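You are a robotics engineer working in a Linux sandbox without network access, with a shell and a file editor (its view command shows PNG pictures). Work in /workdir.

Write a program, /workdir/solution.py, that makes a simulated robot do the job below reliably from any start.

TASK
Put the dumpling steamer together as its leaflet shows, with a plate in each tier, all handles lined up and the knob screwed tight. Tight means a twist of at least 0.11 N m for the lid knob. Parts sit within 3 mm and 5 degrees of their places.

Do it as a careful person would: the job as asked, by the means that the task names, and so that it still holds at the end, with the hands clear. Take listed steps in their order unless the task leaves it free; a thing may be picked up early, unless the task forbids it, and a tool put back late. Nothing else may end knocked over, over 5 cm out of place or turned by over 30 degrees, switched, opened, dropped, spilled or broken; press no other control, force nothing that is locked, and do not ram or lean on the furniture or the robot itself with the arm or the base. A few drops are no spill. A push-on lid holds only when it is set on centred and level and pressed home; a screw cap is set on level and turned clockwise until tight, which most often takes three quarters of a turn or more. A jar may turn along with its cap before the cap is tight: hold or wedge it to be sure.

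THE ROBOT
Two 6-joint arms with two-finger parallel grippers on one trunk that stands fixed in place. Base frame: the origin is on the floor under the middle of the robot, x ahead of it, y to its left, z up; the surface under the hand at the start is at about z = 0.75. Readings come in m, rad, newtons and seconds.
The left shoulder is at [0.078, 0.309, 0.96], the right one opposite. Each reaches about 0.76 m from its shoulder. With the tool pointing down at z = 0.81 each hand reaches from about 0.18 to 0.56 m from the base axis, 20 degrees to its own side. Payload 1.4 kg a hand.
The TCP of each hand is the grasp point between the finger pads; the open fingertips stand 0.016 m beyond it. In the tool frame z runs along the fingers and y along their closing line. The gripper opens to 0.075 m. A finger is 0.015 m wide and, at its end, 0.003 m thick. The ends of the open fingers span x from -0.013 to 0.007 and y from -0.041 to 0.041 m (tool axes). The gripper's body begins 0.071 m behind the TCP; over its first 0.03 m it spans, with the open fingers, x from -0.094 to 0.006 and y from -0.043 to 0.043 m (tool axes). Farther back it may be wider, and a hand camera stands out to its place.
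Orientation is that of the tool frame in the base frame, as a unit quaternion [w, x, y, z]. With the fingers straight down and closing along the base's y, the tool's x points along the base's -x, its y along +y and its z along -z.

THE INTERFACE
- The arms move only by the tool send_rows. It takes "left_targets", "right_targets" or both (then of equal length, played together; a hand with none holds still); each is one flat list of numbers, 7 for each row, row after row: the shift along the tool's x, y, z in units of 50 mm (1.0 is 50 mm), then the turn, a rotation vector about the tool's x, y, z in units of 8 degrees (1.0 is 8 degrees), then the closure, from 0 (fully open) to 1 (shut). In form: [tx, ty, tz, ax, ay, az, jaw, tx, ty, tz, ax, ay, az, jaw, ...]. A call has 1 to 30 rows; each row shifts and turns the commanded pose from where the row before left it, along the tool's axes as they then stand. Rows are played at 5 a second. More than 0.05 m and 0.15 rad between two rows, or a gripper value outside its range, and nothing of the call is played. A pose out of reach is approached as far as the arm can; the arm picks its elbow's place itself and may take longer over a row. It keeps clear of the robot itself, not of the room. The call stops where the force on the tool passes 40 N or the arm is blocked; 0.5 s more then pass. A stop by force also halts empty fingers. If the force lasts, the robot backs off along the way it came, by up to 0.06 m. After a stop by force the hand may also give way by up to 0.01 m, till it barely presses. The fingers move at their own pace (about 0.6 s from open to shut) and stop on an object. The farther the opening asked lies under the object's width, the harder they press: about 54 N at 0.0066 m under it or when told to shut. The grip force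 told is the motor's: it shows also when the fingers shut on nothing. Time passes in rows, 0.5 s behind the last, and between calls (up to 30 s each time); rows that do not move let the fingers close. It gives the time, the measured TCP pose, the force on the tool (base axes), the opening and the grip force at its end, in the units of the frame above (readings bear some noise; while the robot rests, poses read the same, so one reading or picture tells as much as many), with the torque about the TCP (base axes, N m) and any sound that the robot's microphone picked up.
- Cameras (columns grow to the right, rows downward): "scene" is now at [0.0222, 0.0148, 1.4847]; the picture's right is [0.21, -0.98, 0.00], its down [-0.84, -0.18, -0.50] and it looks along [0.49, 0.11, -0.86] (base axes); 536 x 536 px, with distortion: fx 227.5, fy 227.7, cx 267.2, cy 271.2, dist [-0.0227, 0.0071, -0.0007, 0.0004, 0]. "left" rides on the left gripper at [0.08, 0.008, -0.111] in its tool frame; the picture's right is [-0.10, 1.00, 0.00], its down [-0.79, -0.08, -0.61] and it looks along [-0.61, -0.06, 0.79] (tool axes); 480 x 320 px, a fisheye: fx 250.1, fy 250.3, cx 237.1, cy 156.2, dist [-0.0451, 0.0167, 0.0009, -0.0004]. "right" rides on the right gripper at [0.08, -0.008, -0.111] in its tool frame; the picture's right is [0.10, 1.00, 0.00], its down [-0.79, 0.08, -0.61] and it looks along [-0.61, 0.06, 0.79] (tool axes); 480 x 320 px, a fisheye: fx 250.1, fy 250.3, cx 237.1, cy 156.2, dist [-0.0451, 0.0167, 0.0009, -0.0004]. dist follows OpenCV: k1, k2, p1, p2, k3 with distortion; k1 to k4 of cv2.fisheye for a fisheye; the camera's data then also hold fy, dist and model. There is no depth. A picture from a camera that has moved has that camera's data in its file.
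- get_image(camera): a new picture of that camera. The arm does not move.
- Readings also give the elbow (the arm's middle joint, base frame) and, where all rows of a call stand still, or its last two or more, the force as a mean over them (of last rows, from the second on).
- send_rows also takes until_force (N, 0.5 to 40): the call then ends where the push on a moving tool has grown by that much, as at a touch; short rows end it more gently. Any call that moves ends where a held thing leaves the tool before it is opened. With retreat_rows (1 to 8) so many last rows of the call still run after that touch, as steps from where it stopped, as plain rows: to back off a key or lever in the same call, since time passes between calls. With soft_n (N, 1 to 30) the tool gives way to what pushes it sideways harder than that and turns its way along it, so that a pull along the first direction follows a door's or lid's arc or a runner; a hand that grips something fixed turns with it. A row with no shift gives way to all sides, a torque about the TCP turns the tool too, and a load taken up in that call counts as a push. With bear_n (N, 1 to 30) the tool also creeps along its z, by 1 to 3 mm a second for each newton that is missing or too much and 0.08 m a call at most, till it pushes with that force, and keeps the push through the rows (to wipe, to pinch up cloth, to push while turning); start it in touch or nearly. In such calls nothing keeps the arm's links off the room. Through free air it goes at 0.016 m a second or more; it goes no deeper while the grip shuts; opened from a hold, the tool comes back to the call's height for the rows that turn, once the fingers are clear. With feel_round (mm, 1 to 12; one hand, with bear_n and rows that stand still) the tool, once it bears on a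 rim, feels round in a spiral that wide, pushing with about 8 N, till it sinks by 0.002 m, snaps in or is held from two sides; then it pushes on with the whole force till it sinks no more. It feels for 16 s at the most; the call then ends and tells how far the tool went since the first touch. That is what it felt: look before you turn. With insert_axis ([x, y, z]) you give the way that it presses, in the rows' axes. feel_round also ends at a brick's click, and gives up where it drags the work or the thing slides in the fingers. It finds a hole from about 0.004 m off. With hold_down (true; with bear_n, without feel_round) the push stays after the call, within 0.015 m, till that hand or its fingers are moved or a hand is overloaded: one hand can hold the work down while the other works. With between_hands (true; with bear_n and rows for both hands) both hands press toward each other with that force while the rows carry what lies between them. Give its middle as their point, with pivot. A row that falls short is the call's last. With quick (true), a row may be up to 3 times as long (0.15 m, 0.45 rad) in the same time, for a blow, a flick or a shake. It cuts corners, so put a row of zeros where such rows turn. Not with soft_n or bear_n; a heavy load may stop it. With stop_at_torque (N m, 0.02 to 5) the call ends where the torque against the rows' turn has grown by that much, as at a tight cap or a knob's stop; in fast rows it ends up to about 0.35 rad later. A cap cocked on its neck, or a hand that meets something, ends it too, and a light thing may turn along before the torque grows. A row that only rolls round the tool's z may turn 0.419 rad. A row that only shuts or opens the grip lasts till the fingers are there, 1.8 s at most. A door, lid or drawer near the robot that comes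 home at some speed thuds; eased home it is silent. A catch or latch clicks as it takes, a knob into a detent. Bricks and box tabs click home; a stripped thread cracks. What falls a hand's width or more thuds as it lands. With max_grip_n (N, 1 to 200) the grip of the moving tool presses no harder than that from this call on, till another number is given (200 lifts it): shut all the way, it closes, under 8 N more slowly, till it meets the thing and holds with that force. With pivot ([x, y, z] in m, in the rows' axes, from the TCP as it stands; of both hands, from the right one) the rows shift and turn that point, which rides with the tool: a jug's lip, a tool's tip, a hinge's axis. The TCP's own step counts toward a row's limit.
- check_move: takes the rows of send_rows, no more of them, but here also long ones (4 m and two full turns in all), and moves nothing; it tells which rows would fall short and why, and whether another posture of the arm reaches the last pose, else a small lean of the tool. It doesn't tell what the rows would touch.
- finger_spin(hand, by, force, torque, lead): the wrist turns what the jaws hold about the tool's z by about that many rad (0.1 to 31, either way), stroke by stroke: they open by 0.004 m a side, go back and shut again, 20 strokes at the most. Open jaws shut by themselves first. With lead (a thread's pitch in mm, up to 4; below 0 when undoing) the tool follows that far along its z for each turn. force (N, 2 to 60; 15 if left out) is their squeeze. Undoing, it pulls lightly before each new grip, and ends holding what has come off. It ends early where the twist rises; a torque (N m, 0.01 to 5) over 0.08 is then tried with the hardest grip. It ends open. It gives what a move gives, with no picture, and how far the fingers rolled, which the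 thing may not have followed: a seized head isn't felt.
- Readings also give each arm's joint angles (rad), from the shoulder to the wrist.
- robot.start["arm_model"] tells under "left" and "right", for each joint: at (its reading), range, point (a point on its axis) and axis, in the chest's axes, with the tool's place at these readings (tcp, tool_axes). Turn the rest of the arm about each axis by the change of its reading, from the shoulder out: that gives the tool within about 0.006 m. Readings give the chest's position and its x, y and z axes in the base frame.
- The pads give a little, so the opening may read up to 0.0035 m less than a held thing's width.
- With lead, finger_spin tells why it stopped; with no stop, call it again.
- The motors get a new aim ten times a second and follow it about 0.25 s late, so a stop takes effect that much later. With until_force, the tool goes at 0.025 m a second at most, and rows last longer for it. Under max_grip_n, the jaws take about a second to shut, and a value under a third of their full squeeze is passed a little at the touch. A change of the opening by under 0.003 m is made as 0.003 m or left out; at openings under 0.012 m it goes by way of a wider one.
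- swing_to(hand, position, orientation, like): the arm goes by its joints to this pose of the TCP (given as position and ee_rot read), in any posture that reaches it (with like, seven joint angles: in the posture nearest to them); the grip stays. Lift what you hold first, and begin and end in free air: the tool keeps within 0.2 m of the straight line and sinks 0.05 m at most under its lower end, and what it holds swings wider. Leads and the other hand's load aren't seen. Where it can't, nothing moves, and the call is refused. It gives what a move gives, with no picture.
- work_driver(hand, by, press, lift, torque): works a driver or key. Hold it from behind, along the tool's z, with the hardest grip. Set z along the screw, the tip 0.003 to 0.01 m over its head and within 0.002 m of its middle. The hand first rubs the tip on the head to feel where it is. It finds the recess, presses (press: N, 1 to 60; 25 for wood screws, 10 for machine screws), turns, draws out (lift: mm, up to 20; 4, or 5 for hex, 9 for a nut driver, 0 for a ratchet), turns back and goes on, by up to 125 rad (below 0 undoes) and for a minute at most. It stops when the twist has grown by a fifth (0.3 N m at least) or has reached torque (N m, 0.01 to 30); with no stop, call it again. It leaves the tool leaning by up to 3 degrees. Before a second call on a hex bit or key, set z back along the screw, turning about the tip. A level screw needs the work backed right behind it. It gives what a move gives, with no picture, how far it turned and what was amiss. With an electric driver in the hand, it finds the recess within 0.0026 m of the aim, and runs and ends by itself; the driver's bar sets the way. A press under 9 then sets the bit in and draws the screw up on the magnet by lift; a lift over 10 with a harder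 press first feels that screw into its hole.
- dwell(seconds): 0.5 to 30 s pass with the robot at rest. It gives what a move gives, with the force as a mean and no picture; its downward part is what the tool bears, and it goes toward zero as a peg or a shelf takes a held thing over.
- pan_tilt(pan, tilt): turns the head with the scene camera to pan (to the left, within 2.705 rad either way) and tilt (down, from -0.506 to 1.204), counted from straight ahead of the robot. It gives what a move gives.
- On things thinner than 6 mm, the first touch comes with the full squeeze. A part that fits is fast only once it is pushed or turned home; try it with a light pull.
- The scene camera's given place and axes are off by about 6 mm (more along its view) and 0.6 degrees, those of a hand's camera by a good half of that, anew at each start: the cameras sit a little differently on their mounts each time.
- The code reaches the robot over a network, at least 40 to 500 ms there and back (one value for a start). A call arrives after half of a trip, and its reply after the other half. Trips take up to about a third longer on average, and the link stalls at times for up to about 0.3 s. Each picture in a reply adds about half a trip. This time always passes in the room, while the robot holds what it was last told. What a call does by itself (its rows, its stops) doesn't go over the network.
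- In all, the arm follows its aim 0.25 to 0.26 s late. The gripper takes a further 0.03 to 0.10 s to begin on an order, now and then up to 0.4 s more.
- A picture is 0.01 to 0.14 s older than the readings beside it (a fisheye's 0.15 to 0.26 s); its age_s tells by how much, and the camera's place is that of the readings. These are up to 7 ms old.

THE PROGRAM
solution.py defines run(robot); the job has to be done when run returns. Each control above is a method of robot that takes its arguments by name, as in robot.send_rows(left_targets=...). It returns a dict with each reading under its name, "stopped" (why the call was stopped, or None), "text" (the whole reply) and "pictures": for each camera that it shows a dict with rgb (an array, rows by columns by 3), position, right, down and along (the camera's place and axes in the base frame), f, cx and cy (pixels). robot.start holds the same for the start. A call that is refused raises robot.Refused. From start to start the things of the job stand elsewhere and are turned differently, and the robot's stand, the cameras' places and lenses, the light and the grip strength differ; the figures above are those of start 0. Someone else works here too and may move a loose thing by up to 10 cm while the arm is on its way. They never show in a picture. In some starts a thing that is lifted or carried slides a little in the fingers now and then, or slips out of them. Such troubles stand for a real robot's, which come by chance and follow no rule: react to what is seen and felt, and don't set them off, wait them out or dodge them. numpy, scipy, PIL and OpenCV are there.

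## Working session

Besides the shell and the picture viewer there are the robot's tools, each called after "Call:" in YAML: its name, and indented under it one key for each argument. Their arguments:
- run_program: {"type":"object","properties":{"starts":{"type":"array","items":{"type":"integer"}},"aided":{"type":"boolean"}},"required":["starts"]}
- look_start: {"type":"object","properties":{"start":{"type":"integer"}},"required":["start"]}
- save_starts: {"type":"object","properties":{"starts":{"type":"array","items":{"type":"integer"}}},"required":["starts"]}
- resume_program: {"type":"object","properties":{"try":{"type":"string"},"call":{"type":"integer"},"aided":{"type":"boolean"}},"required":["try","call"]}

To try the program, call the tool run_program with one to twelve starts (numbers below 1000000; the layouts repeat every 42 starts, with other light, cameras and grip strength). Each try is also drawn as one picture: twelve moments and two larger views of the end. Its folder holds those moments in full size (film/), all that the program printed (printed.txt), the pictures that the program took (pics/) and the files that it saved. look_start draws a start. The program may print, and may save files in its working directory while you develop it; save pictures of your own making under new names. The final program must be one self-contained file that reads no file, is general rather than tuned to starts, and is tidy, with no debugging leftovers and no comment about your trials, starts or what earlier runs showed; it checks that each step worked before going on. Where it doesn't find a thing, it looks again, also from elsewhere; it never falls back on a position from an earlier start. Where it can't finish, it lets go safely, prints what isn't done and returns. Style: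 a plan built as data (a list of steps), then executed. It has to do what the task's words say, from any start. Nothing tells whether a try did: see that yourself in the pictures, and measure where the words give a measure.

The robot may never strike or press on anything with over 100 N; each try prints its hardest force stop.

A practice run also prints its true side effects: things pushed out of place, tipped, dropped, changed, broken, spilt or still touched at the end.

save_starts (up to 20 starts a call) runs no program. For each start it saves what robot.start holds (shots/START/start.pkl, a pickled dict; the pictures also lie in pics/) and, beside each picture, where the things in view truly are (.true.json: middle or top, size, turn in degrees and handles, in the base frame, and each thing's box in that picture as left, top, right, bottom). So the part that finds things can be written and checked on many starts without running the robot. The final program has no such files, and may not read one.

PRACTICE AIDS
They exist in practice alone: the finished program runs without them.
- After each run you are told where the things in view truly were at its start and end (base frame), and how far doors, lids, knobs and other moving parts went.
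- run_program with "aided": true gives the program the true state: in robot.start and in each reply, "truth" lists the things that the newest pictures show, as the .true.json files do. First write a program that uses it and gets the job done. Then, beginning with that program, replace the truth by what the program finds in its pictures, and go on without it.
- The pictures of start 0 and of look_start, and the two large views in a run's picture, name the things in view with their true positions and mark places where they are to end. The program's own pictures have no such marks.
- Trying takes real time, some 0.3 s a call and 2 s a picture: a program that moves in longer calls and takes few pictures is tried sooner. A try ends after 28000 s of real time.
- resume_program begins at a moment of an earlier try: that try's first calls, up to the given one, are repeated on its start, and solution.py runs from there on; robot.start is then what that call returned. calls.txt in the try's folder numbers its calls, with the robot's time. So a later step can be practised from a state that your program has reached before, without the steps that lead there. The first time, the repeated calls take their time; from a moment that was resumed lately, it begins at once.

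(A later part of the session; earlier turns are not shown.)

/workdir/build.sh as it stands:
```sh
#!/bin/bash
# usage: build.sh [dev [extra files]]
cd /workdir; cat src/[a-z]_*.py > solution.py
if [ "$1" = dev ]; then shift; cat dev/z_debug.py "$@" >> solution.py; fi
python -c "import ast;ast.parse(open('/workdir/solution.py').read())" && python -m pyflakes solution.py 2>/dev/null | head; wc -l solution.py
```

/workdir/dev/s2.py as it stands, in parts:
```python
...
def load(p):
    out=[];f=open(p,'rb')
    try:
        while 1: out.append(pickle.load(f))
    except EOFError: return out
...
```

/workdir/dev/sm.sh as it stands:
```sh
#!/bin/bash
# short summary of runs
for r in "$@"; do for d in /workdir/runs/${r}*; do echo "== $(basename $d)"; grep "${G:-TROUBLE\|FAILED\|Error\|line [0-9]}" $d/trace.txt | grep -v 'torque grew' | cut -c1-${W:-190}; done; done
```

Call:
run_program:
  starts: [14,17,19,25,26,27,28,30,33,35,39]
  aided: true

```text
start 14: the program ran to its end; ended at 1455 s after 737 calls; force stops 0; side effects: none; picture: runs/043_start14/film.png
truly, at the start (base frame, m): steamer pot middle [0.414, 0.103, 0.785], turned -90.0 degrees; steamer tier middle [0.315, 0.34, 0.784], turned -62.0 degrees; perforated plate middle [0.313, -0.109, 0.77], turned -91.0 degrees; steamer tier middle [0.485, 0.34, 0.784], turned -62.0 degrees; perforated plate middle [0.549, -0.096, 0.77], turned -177.0 degrees; steamer tier middle [0.297, 0.599, 0.784], turned 116.0 degrees; perforated plate middle [0.257, -0.324, 0.77], turned 14.0 degrees; steamer lid middle [0.554, 0.594, 0.778], turned -129.0 degrees; lid knob middle [0.401, -0.257, 0.77], turned -62.0 degrees; plate board middle [0.393, -0.193, 0.754], turned -91.0 degrees; tier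 board middle [0.4, 0.435, 0.754], turned -90.0 degrees
truly, at the end (base frame, m): steamer pot middle [0.416, 0.104, 0.785], turned -89.0 degrees; steamer tier middle [0.417, 0.104, 0.92], turned -89.0 degrees; steamer tier middle [0.417, 0.104, 0.878], turned -90.0 degrees; steamer tier middle [0.417, 0.103, 0.836], turned 92.0 degrees; steamer lid middle [0.415, 0.105, 0.958], turned 91.0 degrees; lid knob middle [0.415, 0.105, 0.98], turned -63.0 degrees; plate board middle [0.393, -0.193, 0.754], turned -91.0 degrees; tier board middle [0.4, 0.435, 0.754], turned -90.0 degrees
third tier: the left hand stopped in row 5 (left hand): the held thing left the tool; the commanded pose is now the measured one
time 1454.5 calls 737 pics 189 cpu 299

start 17: the program ran to its end; ended at 1158 s after 611 calls; force stops 0; side effects: none; picture: runs/043_start17/film.png
truly, at the start (base frame, m): steamer pot middle [0.475, 0.118, 0.785], turned -90.0 degrees; steamer tier middle [0.365, 0.34, 0.784], turned -62.0 degrees; perforated plate middle [0.371, -0.088, 0.77], turned 2.0 degrees; steamer tier middle [0.535, 0.34, 0.784], turned -62.0 degrees; perforated plate middle [0.605, -0.161, 0.77], turned 68.0 degrees; steamer tier middle [0.365, 0.53, 0.784], turned -62.0 degrees; perforated plate middle [0.377, -0.33, 0.77], turned -150.0 degrees; steamer lid middle [0.604, 0.57, 0.779], turned -163.0 degrees; lid knob middle [0.34, 0.125, 0.762], turned -155.0 degrees; tier board middle [0.45, 0.435, 0.754], turned -90.0 degrees; plate board middle [0.478, -0.175, 0.754], turned -97.0 degrees
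truly, at the end (base frame, m): steamer pot middle [0.477, 0.119, 0.785], turned -90.0 degrees; steamer tier middle [0.478, 0.118, 0.836], turned -89.0 degrees; steamer tier middle [0.477, 0.12, 0.878], turned -90.0 degrees; steamer tier middle [0.476, 0.119, 0.92], turned -90.0 degrees; steamer lid middle [0.475, 0.118, 0.958], turned 91.0 degrees; lid knob middle [0.475, 0.118, 0.98], turned 164.0 degrees; plate board middle [0.478, -0.175, 0.754], turned -97.0 degrees; tier board middle [0.45, 0.435, 0.754], turned -90.0 degrees
time 1157.9 calls 611 pics 133 cpu 174

start 19: the program ran to its end; ended at 1145 s after 651 calls; force stops 0; side effects: none; picture: runs/043_start19/film.png
truly, at the start (base frame, m): steamer pot middle [0.475, 0.168, 0.785], turned -90.0 degrees; steamer tier middle [0.365, 0.39, 0.784], turned -62.0 degrees; perforated plate middle [0.41, -0.023, 0.77], turned 80.0 degrees; steamer tier middle [0.535, 0.39, 0.784], turned -62.0 degrees; perforated plate middle [0.619, -0.055, 0.77], turned 85.0 degrees; steamer tier middle [0.365, 0.58, 0.784], turned -62.0 degrees; perforated plate middle [0.382, -0.274, 0.77], turned -54.0 degrees; steamer lid middle [0.535, 0.58, 0.78], turned -62.0 degrees; lid knob middle [0.515, -0.089, 0.77], turned -113.0 degrees; plate board middle [0.461, -0.112, 0.754], turned -94.0 degrees; tier board middle [0.45, 0.485, 0.754], turned -90.0 degrees
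truly, at the end (base frame, m): steamer pot middle [0.478, 0.169, 0.785], turned -90.0 degrees; steamer tier middle [0.479, 0.168, 0.878], turned -90.0 degrees; steamer tier middle [0.478, 0.167, 0.836], turned -90.0 degrees; steamer tier middle [0.478, 0.168, 0.92], turned -90.0 degrees; steamer lid middle [0.477, 0.169, 0.958], turned -89.0 degrees; lid knob middle [0.477, 0.169, 0.98], turned -110.0 degrees; tier board middle [0.45, 0.485, 0.754], turned -90.0 degrees; plate board middle [0.461, -0.112, 0.754], turned -94.0 degrees
first tier on the pot: the left hand stopped in row 5 (left hand): the held thing left the tool; the commanded pose is now the measured one
lid: the left camera does not find the lid where it is expected
time 1144.9 calls 651 pics 142 cpu 171

start 25: the program ran to its end; ended at 1456 s after 726 calls; force stops 0; side effects: none; picture: runs/043_start25/film.png
truly, at the start (base frame, m): steamer pot middle [0.41, 0.099, 0.785], turned -92.0 degrees; steamer tier middle [0.315, 0.34, 0.784], turned -62.0 degrees; perforated plate middle [0.354, -0.115, 0.77], turned -2.0 degrees; steamer tier middle [0.55, 0.32, 0.784], turned 10.0 degrees; perforated plate middle [0.56, -0.097, 0.77], turned -162.0 degrees; steamer tier middle [0.331, 0.613, 0.784], turned 174.0 degrees; perforated plate middle [0.407, -0.373, 0.769], turned 164.0 degrees; steamer lid middle [0.547, 0.587, 0.778], turned 90.0 degrees; lid knob middle [0.522, -0.23, 0.77], turned -4.0 degrees; plate board middle [0.407, -0.198, 0.754], turned -89.0 degrees; tier board middle [0.4, 0.435, 0.754], turned -90.0 degrees
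truly, at the end (base frame, m): steamer pot middle [0.411, 0.099, 0.785], turned -91.0 degrees; steamer tier middle [0.413, 0.099, 0.878], turned -92.0 degrees; steamer tier middle [0.413, 0.099, 0.836], turned -91.0 degrees; steamer tier middle [0.412, 0.099, 0.92], turned 89.0 degrees; steamer lid middle [0.411, 0.097, 0.958], turned 89.0 degrees; lid knob middle [0.411, 0.097, 0.98], turned -11.0 degrees; plate board middle [0.407, -0.198, 0.754], turned -89.0 degrees; tier board middle [0.4, 0.435, 0.754], turned -90.0 degrees
plate in the first tier: there is no room to take the plate
second tier: the left camera does not find the tier where it is expected
third tier: the left hand stopped in row 5 (left hand): the held thing left the tool; the commanded pose is now the measured one
time 1456.1 calls 726 pics 183 cpu 251

start 26: the program ran to its end; ended at 1037 s after 588 calls; force stops 0; side effects: none; picture: runs/043_start26/film.png
truly, at the start (base frame, m): steamer pot middle [0.475, 0.168, 0.785], turned -90.0 degrees; steamer tier middle [0.365, 0.39, 0.784], turned -62.0 degrees; perforated plate middle [0.303, 0.033, 0.768], turned -82.0 degrees; steamer tier middle [0.535, 0.39, 0.784], turned -62.0 degrees; perforated plate middle [0.522, -0.041, 0.77], turned -89.0 degrees; steamer tier middle [0.365, 0.58, 0.784], turned -62.0 degrees; perforated plate middle [0.367, -0.319, 0.77], turned -46.0 degrees; steamer lid middle [0.535, 0.58, 0.78], turned -62.0 degrees; lid knob middle [0.405, -0.088, 0.77], turned 154.0 degrees; plate board middle [0.449, -0.15, 0.754], turned -87.0 degrees; tier board middle [0.45, 0.485, 0.754], turned -90.0 degrees
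truly, at the end (base frame, m): steamer pot middle [0.479, 0.171, 0.785], turned -90.0 degrees; steamer tier middle [0.479, 0.17, 0.92], turned -90.0 degrees; steamer tier middle [0.479, 0.171, 0.878], turned -90.0 degrees; steamer tier middle [0.479, 0.17, 0.836], turned -90.0 degrees; steamer lid middle [0.48, 0.17, 0.958], turned -91.0 degrees; lid knob middle [0.48, 0.17, 0.98], turned 149.0 degrees; plate board middle [0.449, -0.15, 0.754], turned -87.0 degrees; tier board middle [0.45, 0.485, 0.754], turned -90.0 degrees
time 1036.8 calls 588 pics 123 cpu 141

start 27: the program ran to its end; ended at 1262 s after 625 calls; force stops 0; side effects: none; picture: runs/043_start27/film.png
truly, at the start (base frame, m): steamer pot middle [0.362, 0.091, 0.785], turned -93.0 degrees; steamer tier middle [0.236, 0.345, 0.784], turned 88.0 degrees; perforated plate middle [0.255, -0.128, 0.77], turned -86.0 degrees; steamer tier middle [0.436, 0.34, 0.784], turned -62.0 degrees; perforated plate middle [0.445, -0.121, 0.77], turned -82.0 degrees; steamer tier middle [0.235, 0.572, 0.784], turned -85.0 degrees; perforated plate middle [0.228, -0.329, 0.77], turned -53.0 degrees; steamer lid middle [0.429, 0.572, 0.78], turned -92.0 degrees; lid knob middle [0.387, -0.359, 0.77], turned 98.0 degrees; plate board middle [0.342, -0.204, 0.754], turned -86.0 degrees
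truly, at the end (base frame, m): steamer pot middle [0.363, 0.092, 0.785], turned -93.0 degrees; steamer tier middle [0.362, 0.09, 0.836], turned 87.0 degrees; steamer tier middle [0.362, 0.091, 0.92], turned -93.0 degrees; steamer tier middle [0.362, 0.09, 0.878], turned -93.0 degrees; steamer lid middle [0.361, 0.091, 0.958], turned -93.0 degrees; lid knob middle [0.361, 0.091, 0.98], turned 103.0 degrees; plate board middle [0.342, -0.204, 0.754], turned -86.0 degrees; tier board middle [0.351, 0.435, 0.754], turned -90.0 degrees
plate in the third tier: the left hand has no free way
plate in the third tier: the left hand has no free way
time 1262.1 calls 625 pics 140 cpu 193

start 28: the program ran to its end; ended at 1068 s after 631 calls; force stops 1, the hardest at 153 N; side effects: none; picture: runs/043_start28/film.png
truly, at the start (base frame, m): steamer pot middle [0.425, 0.118, 0.785], turned -90.0 degrees; steamer tier middle [0.315, 0.34, 0.784], turned -62.0 degrees; perforated plate middle [0.318, -0.093, 0.77], turned -90.0 degrees; steamer tier middle [0.485, 0.34, 0.784], turned -62.0 degrees; perforated plate middle [0.569, -0.098, 0.77], turned 36.0 degrees; steamer tier middle [0.32, 0.611, 0.784], turned -6.0 degrees; perforated plate middle [0.284, -0.319, 0.77], turned 108.0 degrees; steamer lid middle [0.51, 0.581, 0.78], turned -90.0 degrees; lid knob middle [0.278, 0.041, 0.762], turned -121.0 degrees; plate board middle [0.4, -0.175, 0.754], turned -90.0 degrees; tier board middle [0.4, 0.435, 0.754], turned -90.0 degrees
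truly, at the end (base frame, m): steamer pot middle [0.433, 0.125, 0.785], turned -87.0 degrees; steamer tier middle [0.434, 0.126, 0.836], turned -87.0 degrees; perforated plate middle [0.437, 0.125, 0.935], turned -102.0 degrees; steamer tier middle [0.435, 0.127, 0.878], turned -86.0 degrees; perforated plate middle [0.435, 0.126, 0.878], turned 50.0 degrees; steamer tier middle [0.44, 0.128, 0.925], turned -92.0 degrees; steamer lid middle [0.427, 0.125, 0.969], turned -101.0 degrees; lid knob middle [0.422, 0.128, 0.994], turned 36.0 degrees; plate board middle [0.4, -0.175, 0.754], turned -90.0 degrees; tier board middle [0.4, 0.435, 0.754], turned -90.0 degrees
second tier: the left camera does not find the tier where it is expected
screw the knob tight: the left hand stopped in row 24 (left hand): the force on the tool passed its limit at 153 N (the readings are from after the stop); the commanded pose is now the measured one
screw the knob tight: the left camera does not find the knob where it is expected
screw the knob tight: the left camera does not find the knob where it is expected
screw the knob tight: the left camera does not find the knob where it is expected
screw the knob tight: the left camera does not find the knob where it is expected
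Not done: screw the knob tight; straighten the stack; hands clear
time 1067.8 calls 631 pics 135 cpu 182

start 30: the program ran to its end; ended at 1222 s after 682 calls; force stops 0; side effects: none; picture: runs/043_start30/film.png
truly, at the start (base frame, m): steamer pot middle [0.411, 0.143, 0.785], turned -86.0 degrees; steamer tier middle [0.315, 0.39, 0.784], turned -62.0 degrees; perforated plate middle [0.405, -0.081, 0.77], turned -1.0 degrees; steamer tier middle [0.485, 0.39, 0.784], turned -62.0 degrees; perforated plate middle [0.569, -0.108, 0.77], turned -81.0 degrees; steamer tier middle [0.315, 0.58, 0.784], turned -62.0 degrees; perforated plate middle [0.331, -0.312, 0.77], turned 114.0 degrees; steamer lid middle [0.485, 0.58, 0.78], turned -62.0 degrees; lid knob middle [0.557, -0.25, 0.77], turned 154.0 degrees; tier board middle [0.4, 0.485, 0.754], turned -90.0 degrees; plate board middle [0.418, -0.151, 0.754], turned -93.0 degrees
truly, at the end (base frame, m): steamer pot middle [0.411, 0.144, 0.785], turned -86.0 degrees; steamer tier middle [0.411, 0.143, 0.836], turned -86.0 degrees; steamer tier middle [0.412, 0.145, 0.92], turned -86.0 degrees; steamer tier middle [0.412, 0.143, 0.878], turned -86.0 degrees; steamer lid middle [0.411, 0.145, 0.958], turned -85.0 degrees; lid knob middle [0.411, 0.145, 0.98], turned 157.0 degrees; plate board middle [0.418, -0.151, 0.754], turned -93.0 degrees; tier board middle [0.4, 0.485, 0.754], turned -90.0 degrees
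time 1222.4 calls 682 pics 163 cpu 234

start 33: the program ran to its end; ended at 897 s after 444 calls; force stops 0; side effects: none; picture: runs/043_start33/film.png
truly, at the start (base frame, m): steamer pot middle [0.352, 0.1, 0.785], turned -89.0 degrees; steamer tier middle [0.265, 0.34, 0.784], turned -62.0 degrees; perforated plate middle [0.258, -0.095, 0.77], turned -89.0 degrees; steamer tier middle [0.435, 0.34, 0.784], turned -62.0 degrees; perforated plate middle [0.514, -0.159, 0.769], turned -154.0 degrees; steamer tier middle [0.265, 0.53, 0.784], turned -62.0 degrees; perforated plate middle [0.225, -0.35, 0.769], turned -129.0 degrees; steamer lid middle [0.435, 0.53, 0.78], turned -62.0 degrees; lid knob middle [0.453, -0.312, 0.77], turned 51.0 degrees; tier board middle [0.35, 0.435, 0.754], turned -90.0 degrees; plate board middle [0.342, -0.176, 0.754], turned -89.0 degrees
truly, at the end (base frame, m): steamer pot middle [0.353, 0.101, 0.785], turned -88.0 degrees; steamer tier middle [0.353, 0.1, 0.836], turned -88.0 degrees; perforated plate middle [0.352, 0.101, 0.878], turned -88.0 degrees; steamer tier middle [0.354, 0.1, 0.92], turned -87.0 degrees; perforated plate middle [0.353, 0.098, 0.836], turned -154.0 degrees; steamer tier middle [0.353, 0.1, 0.878], turned -88.0 degrees; perforated plate middle [0.225, -0.35, 0.769], turned -129.0 degrees; steamer lid middle [0.351, 0.341, 0.78], turned 1.0 degrees; lid knob middle [0.453, -0.312, 0.77], turned 51.0 degrees; plate board middle [0.342, -0.176, 0.754], turned -89.0 degrees; tier board middle [0.35, 0.435, 0.754], turned -90.0 degrees
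plate in the third tier: the left camera does not find the plate where it is expected
plate in the third tier: the left camera does not find the plate where it is expected
lid: the left hand stopped in row 3 (left hand): the held thing left the tool; the commanded pose is now the measured one
lid: the left camera does not find the plate where it is expected
lid: the left camera does not find the plate where it is expected
lid: the left camera does not find the plate where it is expected
lid: the left camera does not find the plate where it is expected
Not done: lid; line up its handles; knob on the stud; screw the knob tight; straighten the stack; hands clear
time 896.5 calls 444 pics 111 cpu 130

start 35: the program ran to its end; ended at 1570 s after 865 calls; force stops 0; side effects: none; picture: runs/043_start35/film.png
truly, at the start (base frame, m): steamer pot middle [0.425, 0.118, 0.785], turned -90.0 degrees; steamer tier middle [0.315, 0.34, 0.784], turned -62.0 degrees; perforated plate middle [0.338, -0.078, 0.77], turned -90.0 degrees; steamer tier middle [0.485, 0.34, 0.784], turned -62.0 degrees; perforated plate middle [0.547, -0.089, 0.77], turned 153.0 degrees; steamer tier middle [0.315, 0.53, 0.784], turned -62.0 degrees; perforated plate middle [0.324, -0.321, 0.77], turned 64.0 degrees; steamer lid middle [0.485, 0.53, 0.78], turned -62.0 degrees; lid knob middle [0.51, -0.273, 0.77], turned -55.0 degrees; tier board middle [0.4, 0.435, 0.754], turned -90.0 degrees; plate board middle [0.42, -0.16, 0.754], turned -90.0 degrees
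truly, at the end (base frame, m): steamer pot middle [0.414, 0.094, 0.785], turned -91.0 degrees; steamer tier middle [0.414, 0.095, 0.882], turned -91.0 degrees; steamer tier middle [0.412, 0.09, 0.924], turned -90.0 degrees; steamer tier middle [0.414, 0.093, 0.836], turned -91.0 degrees; steamer lid middle [0.411, 0.085, 0.962], turned -85.0 degrees; lid knob middle [0.41, 0.084, 0.984], turned -53.0 degrees; plate board middle [0.42, -0.16, 0.754], turned -90.0 degrees; tier board middle [0.4, 0.435, 0.754], turned -90.0 degrees
straighten the stack: the parts do not line up
straighten the stack: the right camera does not find the knob where it is expected
straighten the stack: the right camera does not find the knob where it is expected
straighten the stack: the right camera does not find the knob where it is expected
straighten the stack: the right camera does not find the knob where it is expected
Not done: straighten the stack; hands clear
time 1570.0 calls 865 pics 240 cpu 404

start 39: the program ran to its end; ended at 1341 s after 640 calls; force stops 0; side effects: none; picture: runs/043_start39/film.png
truly, at the start (base frame, m): steamer pot middle [0.373, 0.16, 0.785], turned -88.0 degrees; steamer tier middle [0.265, 0.39, 0.784], turned -62.0 degrees; perforated plate middle [0.251, -0.037, 0.77], turned -108.0 degrees; steamer tier middle [0.435, 0.39, 0.784], turned -62.0 degrees; perforated plate middle [0.52, -0.136, 0.769], turned 92.0 degrees; steamer tier middle [0.265, 0.58, 0.784], turned -62.0 degrees; perforated plate middle [0.307, -0.296, 0.77], turned -134.0 degrees; steamer lid middle [0.435, 0.58, 0.78], turned -62.0 degrees; lid knob middle [0.399, -0.004, 0.77], turned -139.0 degrees; plate board middle [0.349, -0.141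, 0.754], turned -91.0 degrees; tier board middle [0.35, 0.485, 0.754], turned -90.0 degrees
truly, at the end (base frame, m): steamer pot middle [0.374, 0.16, 0.785], turned -88.0 degrees; steamer tier middle [0.374, 0.159, 0.878], turned -88.0 degrees; steamer tier middle [0.374, 0.16, 0.92], turned -87.0 degrees; steamer tier middle [0.374, 0.159, 0.836], turned -88.0 degrees; steamer lid middle [0.372, 0.161, 0.958], turned -86.0 degrees; lid knob middle [0.372, 0.161, 0.98], turned -166.0 degrees; plate board middle [0.349, -0.141, 0.754], turned -91.0 degrees; tier board middle [0.35, 0.485, 0.754], turned -90.0 degrees
time 1341.2 calls 640 pics 160 cpu 242
```

```bash
cd /workdir && W=260 G='TROUBLE\|STEP\|misfit\|STACK\|STROKE\|KNOB\|TEXT' dev/sm.sh 043_start28 | tail -50; grep -n -B12 -A6 '153 N' runs/043_start28/trace.txt | cut -c1-260 | head -60
```

```text
 972.4 c576   TEXT ['stops so far: 1, the hardest at 153 N']
 973.4 c577   TEXT ['stops so far: 1, the hardest at 153 N']
 975.6 c578   TEXT ['stops so far: 1, the hardest at 153 N']
 975.6 c580     STACK est t(1.1,1.0;-0.5) t(3.0,2.0;-0.6) t(1.8,2.8;0.9) l(2.5,2.6;7.4) TRUE t(1,1;0) t(2,3;0) t(7,3;-5) l(-8,0;-15) k(-12,4;-58) pot [0.429, 0.123] -90.0
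 986.1 c581   TEXT ['stops so far: 1, the hardest at 153 N']
 989.7 c583   TEXT ['stops so far: 1, the hardest at 153 N']
 992.3 c584   TEXT ['stops so far: 1, the hardest at 153 N']
 994.1 c586   TEXT ['stops so far: 1, the hardest at 153 N']
 995.1 c587   TEXT ['stops so far: 1, the hardest at 153 N']
 996.1 c588   TEXT ['stops so far: 1, the hardest at 153 N']
 999.0 c590   TEXT ['stops so far: 1, the hardest at 153 N']
 999.0 c590 STROKEPLAN 12 24.99999999999999 [ 30.0 -80.0]
1000.3 c591   TEXT ['stops so far: 1, the hardest at 153 N']
1003.4 c592   TEXT ['stops so far: 1, the hardest at 153 N']
1003.4 c593 TROUBLE the left camera does not find the knob where it is expected look<read_knob<approach_knob
1004.9 c594   TEXT ['stops so far: 1, the hardest at 153 N']
1006.3 c595   TEXT ['left hand out of reach, approached as far as the arm can: row 4 (row 4: joint 4 at its end (1 is at the shoulder); short by 0.012 m and 0.0 rad)', 'stops so far: 1, the hardest at 153 N']
1007.3 c596   TEXT ['stops so far: 1, the hardest at 153 N']
1009.1 c597   TEXT ['stops so far: 1, the hardest at 153 N']
1010.1 c598   TEXT ['stops so far: 1, the hardest at 153 N']
1013.0 c599   TEXT ['stops so far: 1, the hardest at 153 N']
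1014.0 c600   TEXT ['stops so far: 1, the hardest at 153 N']
1016.5 c601   TEXT ['stops so far: 1, the hardest at 153 N']
1016.5 c603     STACK est t(1.2,0.9;-0.6) t(3.2,1.9;-0.9) t(1.0,2.4;0.8) l(1.4,2.4;7.4) TRUE t(1,1;0) t(2,3;0) t(7,3;-6) l(-7,1;-15) k(-11,4;-58) pot [0.431, 0.125] -88.0
1026.7 c604   TEXT ['stops so far: 1, the hardest at 153 N']
1030.1 c606   TEXT ['stops so far: 1, the hardest at 153 N']
1032.5 c607   TEXT ['stops so far: 1, the hardest at 153 N']
1034.2 c609   TEXT ['stops so far: 1, the hardest at 153 N']
1035.3 c610   TEXT ['stops so far: 1, the hardest at 153 N']
1036.3 c611   TEXT ['stops so far: 1, the hardest at 153 N']
1037.3 c612   TEXT ['stops so far: 1, the hardest at 153 N']
1039.0 c614   TEXT ['stops so far: 1, the hardest at 153 N']
1040.0 c615   TEXT ['stops so far: 1, the hardest at 153 N']
1041.0 c616   TEXT ['stops so far: 1, the hardest at 153 N']
1042.7 c618   TEXT ['stops so far: 1, the hardest at 153 N']
1043.7 c619   TEXT ['stops so far: 1, the hardest at 153 N']
1044.7 c620   TEXT ['stops so far: 1, the hardest at 153 N']
1045.7 c621   TEXT ['stops so far: 1, the hardest at 153 N']
1047.7 c622   TEXT ['stops so far: 1, the hardest at 153 N']
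1047.7 c622 STROKEPLAN 12 24.99999999999999 [ 30.0 -80.0]
1048.9 c623   TEXT ['stops so far: 1, the hardest at 153 N']
1051.9 c624   TEXT ['stops so far: 1, the hardest at 153 N']
1051.9 c625 TROUBLE the left camera does not find the knob where it is expected look<read_knob<approach_knob
1051.9 c625 STEP hands clear
1053.4 c626   TEXT ['stops so far: 1, the hardest at 153 N']
1054.6 c627   TEXT ['left hand out of reach, approached as far as the arm can: row 3 (row 3: joint 4 at its end (1 is at the shoulder); short by 0.007 m and 0.0 rad)', 'stops so far: 1, the hardest at 153 N']
1055.6 c628   TEXT ['stops so far: 1, the hardest at 153 N']
1057.4 c629   TEXT ['stops so far: 1, the hardest at 153 N']
1063.1 c630   TEXT ['stops so far: 1, the hardest at 153 N']
1067.8 c631   TEXT ['stops so far: 1, the hardest at 153 N']
788- 847.6 c502 left jaws 54 -> 53.8 0.1
789- 847.6 c502 STROKE 111 False
790- 853.1 c503 left screw_knob<attempt n12 to [421 112 997] off [ 0.3 -0.1 -2.1] 0.4 F [ 0.0  2.0 -0.3] Tz -0.05 
791- 853.1 c504   pic108 look<read_knob<screw_knob q 0.62 (45+86) moved 1.0 0.1 knob err [-2.8 -1.4 -1.4] yaw 0.0 tilt 0.0/0 [0.4s]
792- 853.1 c504     bias [-3.6  1.7 -0.7] [ 2.8  0.3 -2.7]
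793- 853.1 c504     bias [-3.8  1.6 -1.0] [ 2.9  0.0 -2.7]
794- 853.1 c504 KNOB 34.2 screwed 111 TRUE knob z 36 rel yaw 247 lid [0.428, 0.116, 0.958] yaw -90.0 tilt 0
795- 854.7 c505 left reach<stroke n1 to [421 112 998] off [-0.5  0.0 -0.6] 0.3 F [ 2.8 -1.8  0.5] Tz 0.01 
796- 856.9 c506 left jaws 0 -> 30.9 24.0
797- 864.9 c507 left stroke<screw_knob n11 to [424 122 998] off [-0.3  2.1  1.1] 0.7 F [-1.6  1.5 -0.4] Tz 0.06 
798- 865.9 c508 left jaws 54 -> 54.1 0.1
799- 865.9 c508 STROKE 110 False
800: 872.2 c509   TEXT ['stops so far: 1, the hardest at 153 N', 'stopped in row 24 (left hand): the force on the tool passed its limit at 153 N (the readings are from after the stop); the commanded pose is now the measured one']
801: 872.2 c509 TROUBLE the left hand stopped in row 24 (left hand): the force on the tool passed its limit at 153 N (the readings are from after the stop); the commanded pose is now the measured one play<move<screw_knob
802: 873.0 c510   TEXT ['stops so far: 1, the hardest at 153 N']
803- 873.0 c510 left jaws 54 -> 54.1 0.1
804: 874.8 c511   TEXT ['stops so far: 1, the hardest at 153 N']
805- 874.8 c511 left recover<attempt n1 to [ 410  102 1063] off [-1.3 -0.3 -2.7] 0.8 F [-2.3  1.8 -1.9] Tz -0.02 
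806: 875.8 c512   TEXT ['stops so far: 1, the hardest at 153 N']
807- 875.8 c512 right jaws 55 -> 55.4 0.2
808: 877.6 c513   TEXT ['stops so far: 1, the hardest at 153 N']
809- 877.6 c513 right recover<attempt n1 to [432 -15 960] off [-0.4  0.3 -5.3] 0.8 F [2.2 0.6 0.2] Tz -0.01 
810: 878.6 c514   TEXT ['stops so far: 1, the hardest at 153 N']
811- 878.6 c514 left jaws 75 -> 74.9 0.1
812: 881.3 c515   TEXT ['stops so far: 1, the hardest at 153 N']
813- 881.3 c515 left travel<stand_by n1 to [ 246  186 1030] off [-0.4 -0.6  0.4] 0.2 F [ 1.1 -0.5  1.3] Tz 0.02 
814: 882.3 c516   TEXT ['stops so far: 1, the hardest at 153 N']
815- 882.3 c516 right jaws 75 -> 74.9 0.1
816: 884.5 c517   TEXT ['stops so far: 1, the hardest at 153 N']
817- 884.5 c517 right travel<stand_by n1 to [ 352  -61 1033] off [-1.6 -1.4  2.7] 0.8 F [-0.3 -0.3 -0.6] Tz 0.04 
818- 884.5 c518   pic109 look<read_stack<inspect q 0.42 (363+129) moved 3.1 0.8 knob err [  7.2  -5.4 -13.8] yaw 0.0 tilt 0.0/13 [1.8s]
819- 884.5 c518     bias [-1.3  7.1  2.5] [ 3.5  0.4 -1.8]
820- 884.5 c519   pic110 look<read_stack<inspect q 0.36 (273+109) moved 48.0 4.7 knob err [  7.2  -5.4 -13.8] yaw 0.0 tilt 0.0/13 [1.8s]
821- 884.5 c519     bias [-17.9  -1.4  41.6] [ 4.8 -6.4 -0.3]
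822- 884.5 c519     bias [-1.9  9.3  2.5] [ 3.1  0.3 -1.9]
823- 884.5 c519     bias [-16.0   0.8  47.3] [ 3.5 -5.4 -0.2]
824- 884.5 c519     STACK est t(0.4,-0.1;0.1) t(1.7,0.2;0.3) t(2.3,0.3;1.2) l(2.9,-2.9;4.5) TRUE t(1,0;0) t(2,1;1) t(8,2;-5) l(-5,-1;-10) k(-10,2;-53) pot [0.428, 0.118] -89.0
825: 893.7 c520   TEXT ['stops so far: 1, the hardest at 153 N']
826- 893.7 c520 right travel<hold n1 to [428 -21 953] off [ 1.8  1.0 -2.1] 0.7 F [-2.6 -0.5 -1.0] Tz -0.08 
827- 893.7 c521   pic111 look<hold<screw_knob q 0.30 (229+141) moved 9.9 1.2 knob err [  7.7  -5.2 -13.8] yaw 0.0 tilt 0.0/13 [1.6s]
828- 893.7 c521     bias [-16.0  -4.3   8.6] [ 1.7 -4.6 -0.6]
829: 896.9 c522   TEXT ['stops so far: 1, the hardest at 153 N']
830- 896.9 c522 right reach<hold n1 to [425  -2 948] off [-0.7 -0.7  0.9] 0.5 F [-1.7 -1.6  1.1] Tz 0.02 
831: 899.5 c523   TEXT ['stops so far: 1, the hardest at 153 N']
832- 899.5 c523 right hold<screw_knob n2 to [424  20 936] off [-1.8 -4.7 -1.9] 1.3 F [-2.3 -4.2  1.3] Tz 0.15 
833- 899.5 c524   pic112 look<hold<screw_knob q 0.27 (208+132) moved 5.8 3.3 knob err [  7.7  -9.2 -12.8] yaw 0.0 tilt 0.0/12 [0.5s]
834- 899.5 c524     bias [-10.9  -0.7   9.1] [ 1.6 -5.3  2.5]
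835: 901.1 c525   TEXT ['stops so far: 1, the hardest at 153 N']
836- 901.1 c525 right reach<hold n1 to [426  25 935] off [-0.1  0.4 -2.5] 0.3 F [ 1.6 -2.2  0.2] Tz 0.15 
837: 902.1 c526   TEXT ['stops so far: 1, the hardest at 153 N']
838- 902.1 c526 right reach<hold n1 to [425  25 935] off [-0.3 -0.1 -1.6] 0.6 F [ 3.0 -1.6 -1.2] Tz 0.08 
839: 903.1 c527   TEXT ['stops so far: 1, the hardest at 153 N']
840- 903.1 c527 right reach<hold n1 to [426  26 936] off [ 0.4  1.0 -0.6] 0.4 F [-0.3 -1.7 -0.9] Tz 0.04 
841: 904.1 c528   TEXT ['stops so far: 1, the hardest at 153 N']
842- 904.1 c528 right reach<hold n1 to [427  24 940] off [ 1.7 -0.5  2.5] 0.4 F [-5.9 -2.1 -0.1] Tz -0.06 
843- 904.1 c529   pic113 look<hold<screw_knob q 0.31 (211+124) moved 2.2 1.0 knob err [  7.7 -11.2 -14.8] yaw 0.0 tilt 0.0/12 [0.4s]
844- 904.1 c529     bias [-10.6   0.4   9.5] [ 2.0 -5.5  1.7]
845: 905.8 c530   TEXT ['stops so far: 1, the hardest at 153 N']
846- 905.8 c530 right reach<hold n1 to [425  27 939] off [-0.8  2.2  0.2] 0.6 F [-2.7 -1.2  0.4] Tz 0.00 
847: 906.8 c531   TEXT ['stops so far: 1, the hardest at 153 N']
```

View /workdir/runs/043_start28/film.png

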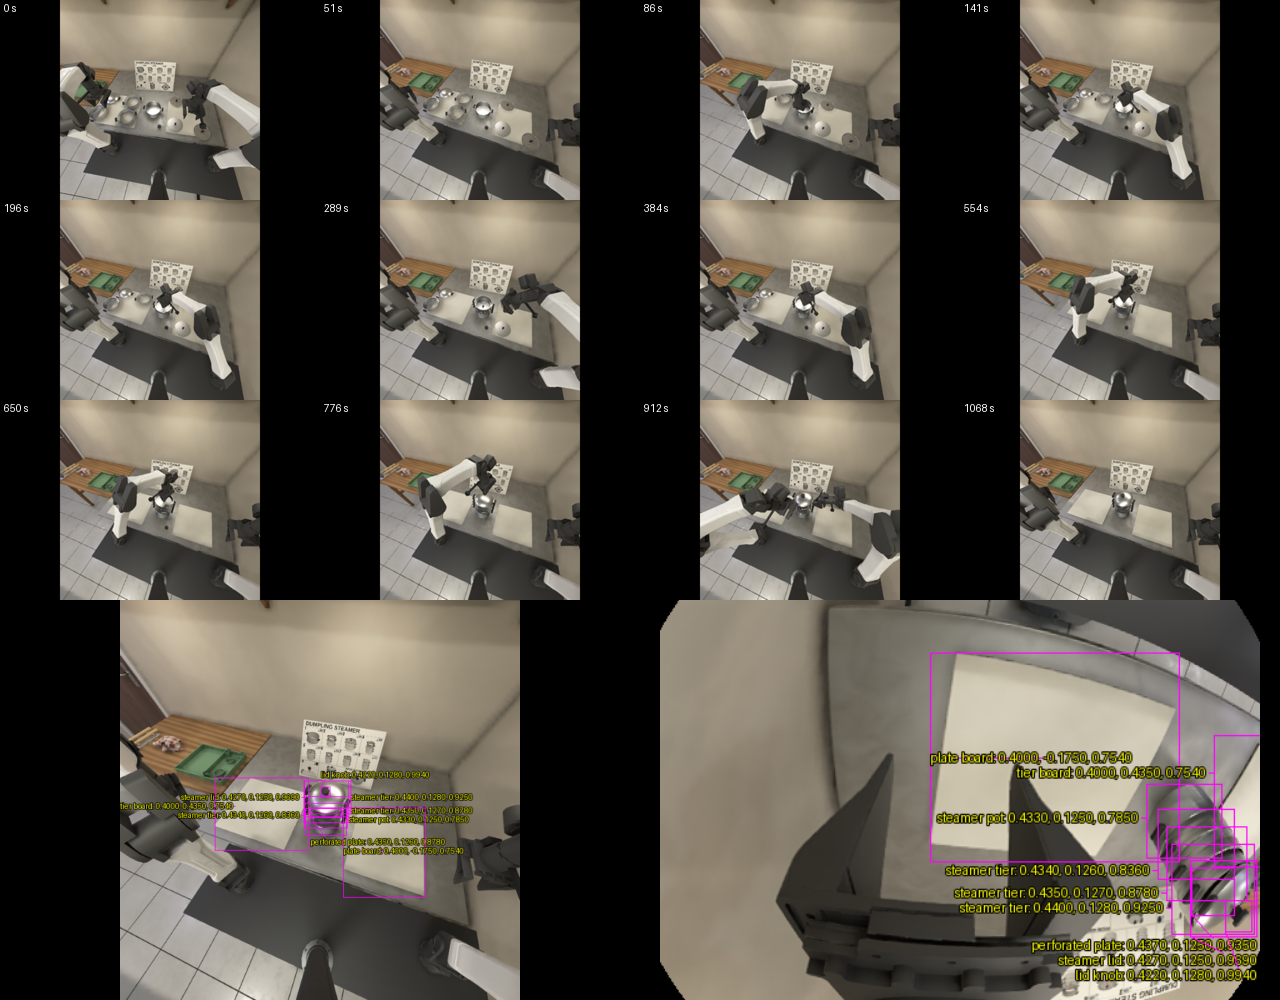

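```bash
cd /workdir && ./build.sh && grep -c "development hooks\|pickle" solution.py
```

```text
1996 solution.py
0
```

Call:
run_program:
  starts: [68]

```text
start 68: the program ran to its end; ended at 1556 s after 687 calls; force stops 0; side effects: none; picture: runs/044_start68/film.png
truly, at the start (base frame, m): steamer pot middle [0.475, 0.168, 0.785], turned -90.0 degrees; steamer tier middle [0.365, 0.39, 0.784], turned -62.0 degrees; perforated plate middle [0.303, 0.033, 0.768], turned -82.0 degrees; steamer tier middle [0.535, 0.39, 0.784], turned -62.0 degrees; perforated plate middle [0.522, -0.041, 0.77], turned -89.0 degrees; steamer tier middle [0.365, 0.58, 0.784], turned -62.0 degrees; perforated plate middle [0.367, -0.319, 0.77], turned -46.0 degrees; steamer lid middle [0.535, 0.58, 0.78], turned -62.0 degrees; lid knob middle [0.405, -0.088, 0.77], turned 154.0 degrees; plate board middle [0.449, -0.15, 0.754], turned -87.0 degrees; tier board middle [0.45, 0.485, 0.754], turned -90.0 degrees
truly, at the end (base frame, m): steamer pot middle [0.475, 0.172, 0.785], turned -91.0 degrees; steamer tier middle [0.477, 0.172, 0.878], turned -91.0 degrees; steamer tier middle [0.476, 0.171, 0.836], turned -90.0 degrees; steamer tier middle [0.476, 0.171, 0.92], turned -91.0 degrees; steamer lid middle [0.477, 0.171, 0.958], turned -92.0 degrees; lid knob middle [0.477, 0.171, 0.98], turned 151.0 degrees; plate board middle [0.449, -0.15, 0.754], turned -87.0 degrees; tier board middle [0.45, 0.485, 0.754], turned -90.0 degrees
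```

```bash
cd /workdir && python - <<'E'
import pickle,numpy as np
np.set_printoptions(precision=3,suppress=True,linewidth=200)
C=[];f=open('runs/043_start28/calls.pkl','rb')
try:
    while 1:C.append(pickle.load(f))
except EOFError: pass
for i in range(492,512):
    n,k,r,w=C[i]
    print(i+1,n,w,{a:b for a,b in k.items() if 'targets' not in a},[ (a,len(b)//7) for a,b in k.items() if 'targets' in a])
    print('    ',r.get('time_s'),'L',r.get('left_position'),r.get('left_contact_force'),r.get('left_gripper_width'),'R',r.get('right_position'),r.get('right_contact_force'),r.get('right_gripper_width'),r.get('right_grip_force'), r.get('sound',''))
    if i==508: print(np.array(k['left_targets']).reshape(-1,7)); print(r.keys())
    if 'truth' in r and n=='get_image': print('   ',[(t['name'][-4:],t['centre'],t['yaw'],t['tilt']) for t in r['truth'] if 'board' not in t['name']])
E
grep -n -i "sound\|thud\|click" runs/043_start28/trace.txt | cut -c1-200 | head; tail -3 runs/043_start28/calls.txt | cut -c1-200
```

```text
493 get_image picture<view<look<read_knob {'camera': 'left'} []
     None L None None None R None None None None 
    [(' pot', [0.426, 0.12, 0.785], -90.0, 0), ('tier', [0.427, 0.119, 0.836], -90.0, 0), ('tier', [0.428, 0.119, 0.878], -90.0, 0), ('tier', [0.428, 0.117, 0.92], -89.0, 0), (' lid', [0.429, 0.116, 0.958], -90.0, 0), ('knob', [0.429, 0.116, 0.984], -92.0, 0), ('flet', [0.787, 0.16, 0.883], -86.0, 0)]
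494 send_rows play<move<approach_knob<screw_knob {'until_force': 20} [('left_targets', 13)]
     831.7 L [0.4243, 0.1147, 1.0006] [1.1, -0.2, 0.5] 0.0538 R [0.4356, 0.0193, 0.9314] [-0.5, -0.5, -1.5] 0.0356 35.8 
495 get_image picture<view<look<read_knob {'camera': 'left'} []
     None L None None None R None None None None 
    [(' pot', [0.426, 0.12, 0.785], -90.0, 0), ('tier', [0.427, 0.119, 0.836], -90.0, 0), ('tier', [0.428, 0.119, 0.878], -90.0, 0), ('tier', [0.428, 0.117, 0.92], -89.0, 0), (' lid', [0.429, 0.116, 0.958], -90.0, 0), ('knob', [0.429, 0.116, 0.984], -92.0, 0), ('flet', [0.787, 0.16, 0.883], -86.0, 0)]
496 send_rows play<move<screw_knob<attempt {} [('left_targets', 14)]
     835.6 L [0.4256, 0.111, 1.0014] [-1.9, 1.6, -1.5] 0.0538 R [0.4355, 0.0193, 0.9314] [-0.4, -0.5, -1.0] 0.0356 35.2 
497 get_image picture<view<look<read_knob {'camera': 'left'} []
     None L None None None R None None None None 
    [(' pot', [0.426, 0.12, 0.785], -90.0, 0), ('tier', [0.427, 0.119, 0.836], -90.0, 0), ('tier', [0.428, 0.119, 0.878], -90.0, 0), ('tier', [0.428, 0.117, 0.92], -89.0, 0), (' lid', [0.429, 0.116, 0.958], -90.0, 0), ('knob', [0.429, 0.116, 0.984], -92.0, 0), ('flet', [0.787, 0.16, 0.883], -86.0, 0)]
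498 send_rows play<move<reach<stroke {} [('left_targets', 2)]
     837.2 L [0.4244, 0.1095, 1.001] [-5.6, 5.4, -4.8] 0.0538 R [0.4355, 0.0193, 0.9314] [-0.9, -0.4, 0.0] 0.0356 36.2 
499 send_rows play<move<reach<stroke {} [('left_targets', 2)]
     838.2 L [0.4258, 0.112, 1.001] [1.6, -1.1, 0.5] 0.0538 R [0.4355, 0.0193, 0.9314] [-0.6, 0.0, 0.9] 0.0356 35.6 
500 send_rows play<set_jaws<stroke<screw_knob {'max_grip_n': 25} [('left_targets', 1)]
     840.2 L [0.4257, 0.1124, 1.0007] [0.8, -1.5, 1.0] 0.0309 R [0.4354, 0.0194, 0.9314] [-0.8, -1.1, -0.5] 0.0356 35.4 
501 send_rows play<move<stroke<screw_knob {'stop_at_torque': 0.25} [('left_targets', 25)]
     846.6 L [0.428, 0.1194, 1.0017] [-2.8, 0.3, -0.8] 0.0309 R [0.4354, 0.0194, 0.9314] [-0.7, -0.2, 0.3] 0.0356 35.9 
502 send_rows play<set_jaws<stroke<screw_knob {'max_grip_n': 200} [('left_targets', 1)]
     847.6 L [0.4282, 0.1196, 1.0016] [-0.4, -0.5, 0.7] 0.0538 R [0.4354, 0.0194, 0.9314] [-1.8, 0.2, 0.1] 0.0356 35.6 
503 send_rows play<move<screw_knob<attempt {} [('left_targets', 24)]
     853.1 L [0.4253, 0.111, 0.9983] [0.0, 2.0, -0.3] 0.0538 R [0.4353, 0.0193, 0.9314] [-1.0, -0.5, 0.8] 0.0356 36.0 
504 get_image picture<view<look<read_knob {'camera': 'left'} []
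     None L None None None R None None None None 
    [(' pot', [0.426, 0.12, 0.785], -90.0, 0), ('tier', [0.427, 0.119, 0.836], -90.0, 0), ('tier', [0.428, 0.119, 0.878], -90.0, 0), ('tier', [0.428, 0.117, 0.92], -89.0, 0), (' lid', [0.428, 0.116, 0.958], -90.0, 0), ('knob', [0.428, 0.116, 0.984], 157.0, 0), ('flet', [0.787, 0.16, 0.883], -86.0, 0)]
505 send_rows play<move<reach<stroke {} [('left_targets', 2)]
     854.7 L [0.4243, 0.1106, 0.999] [2.8, -1.8, 0.5] 0.0538 R [0.4353, 0.0194, 0.9314] [-0.2, 0.1, 0.1] 0.0356 35.7 
506 send_rows play<set_jaws<stroke<screw_knob {'max_grip_n': 25} [('left_targets', 1)]
     856.9 L [0.4232, 0.1105, 1.0] [0.7, 0.0, 0.4] 0.0309 R [0.4353, 0.0194, 0.9314] [-0.8, -0.8, 0.6] 0.0356 35.8 
507 send_rows play<move<stroke<screw_knob {'stop_at_torque': 0.25} [('left_targets', 25)]
     864.9 L [0.4266, 0.1205, 1.0012] [-1.6, 1.5, -0.4] 0.0309 R [0.4352, 0.0193, 0.9314] [0.0, 0.5, 0.4] 0.0356 35.3 
508 send_rows play<set_jaws<stroke<screw_knob {'max_grip_n': 200} [('left_targets', 1)]
     865.9 L [0.4261, 0.12, 1.0] [-2.0, 1.0, -1.1] 0.0541 R [0.4352, 0.0193, 0.9314] [-0.6, -0.1, 0.2] 0.0356 35.3 
509 send_rows play<move<screw_knob<attempt {} [('left_targets', 24)]
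     872.2 L [0.4337, 0.1077, 1.032] [0.6, -0.6, 1.0] 0.0541 R [0.4453, 0.0188, 0.9434] [-0.4, -1.5, 0.6] 0.0351 33.5 
[[-0.079 -0.021 -0.005  0.027 -0.005 -0.007  0.28 ]
 [ 0.    -0.003 -0.048 -0.351 -0.009 -0.537  0.28 ]
 [-0.    -0.009  0.    -0.263 -0.001 -0.568  0.28 ]
 [-0.001 -0.008  0.003 -0.271 -0.011 -0.566  0.28 ]
 [-0.    -0.008  0.002 -0.271 -0.011 -0.566  0.28 ]
 [-0.002 -0.006  0.005 -0.277 -0.03  -0.565  0.28 ]
 [-0.001 -0.006  0.005 -0.277 -0.03  -0.565  0.28 ]
 [-0.001 -0.009  0.001 -0.264 -0.006 -0.568  0.28 ]
 [-0.001 -0.009  0.001 -0.264 -0.006 -0.568  0.28 ]
 [-0.001 -0.01   0.    -0.262  0.001 -0.568  0.28 ]
 [ 0.    -0.01   0.    -0.262  0.001 -0.568  0.28 ]
 [ 0.001 -0.01  -0.009 -0.263  0.027 -0.568  0.28 ]
 [ 0.01  -0.008  0.056 -0.269  0.055 -0.567  0.28 ]
 [-0.    -0.009  0.001 -0.265  0.002 -0.569  0.28 ]
 [ 0.001 -0.009  0.001 -0.265  0.002 -0.569  0.28 ]
 [ 0.    -0.007  0.006 -0.276  0.003 -0.586  0.28 ]
 [ 0.001 -0.008  0.006 -0.276  0.003 -0.586  0.28 ]
 [-0.    -0.008  0.007 -0.277  0.002 -0.589  0.28 ]
 [ 0.    -0.008  0.007 -0.277  0.002 -0.588  0.28 ]
 [-0.    -0.009  0.001 -0.266  0.001 -0.569  0.28 ]
 [ 0.001 -0.009  0.001 -0.266  0.001 -0.569  0.28 ]
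 [-0.    -0.009  0.    -0.265  0.    -0.566  0.28 ]
 [ 0.001 -0.009  0.    -0.265  0.    -0.566  0.28 ]
 [ 0.     0.     0.     0.     0.     0.     0.28 ]]
dict_keys(['stopped', 'time_s', 'left_position', 'left_ee_rot', 'left_contact_force', 'left_ft_torque', 'left_gripper_width', 'left_grip_force', 'left_joint angles', 'left_elbow', 'right_position', 'right_ee_rot', 'right_contact_force', 'right_ft_torque', 'right_gripper_width', 'right_grip_force', 'right_joint angles', 'right_elbow', "left joints allow a turn about the tool's z of", 'chest position', 'chest axes', 'head pan, tilt', 'stops so far', 'stopped in row 24 (left hand)', 'truth'])
510 send_rows play<set_jaws<recover<attempt {'max_grip_n': 200} [('left_targets', 1)]
     873.0 L [0.4336, 0.1077, 1.0318] [0.3, 0.0, 2.0] 0.0541 R [0.4451, 0.0189, 0.9431] [-0.2, -0.6, -0.4] 0.0351 33.1 
511 send_rows play<move<recover<attempt {} [('left_targets', 6)]
     874.8 L [0.414, 0.1001, 1.064] [-2.3, 1.8, -1.9] 0.0541 R [0.4451, 0.0189, 0.9431] [-0.3, -1.0, 0.5] 0.0351 32.9 
512 send_rows play<set_jaws<recover<attempt {'max_grip_n': 200} [('right_targets', 1)]
     875.8 L [0.414, 0.1001, 1.064] [-2.4, 0.6, -1.9] 0.0541 R [0.4452, 0.0189, 0.9429] [0.1, -0.2, 0.5] 0.0554 0.2 
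629 1057.4 s send_rows
630 1063.1 s send_rows
631 1067.8 s send_rows
```

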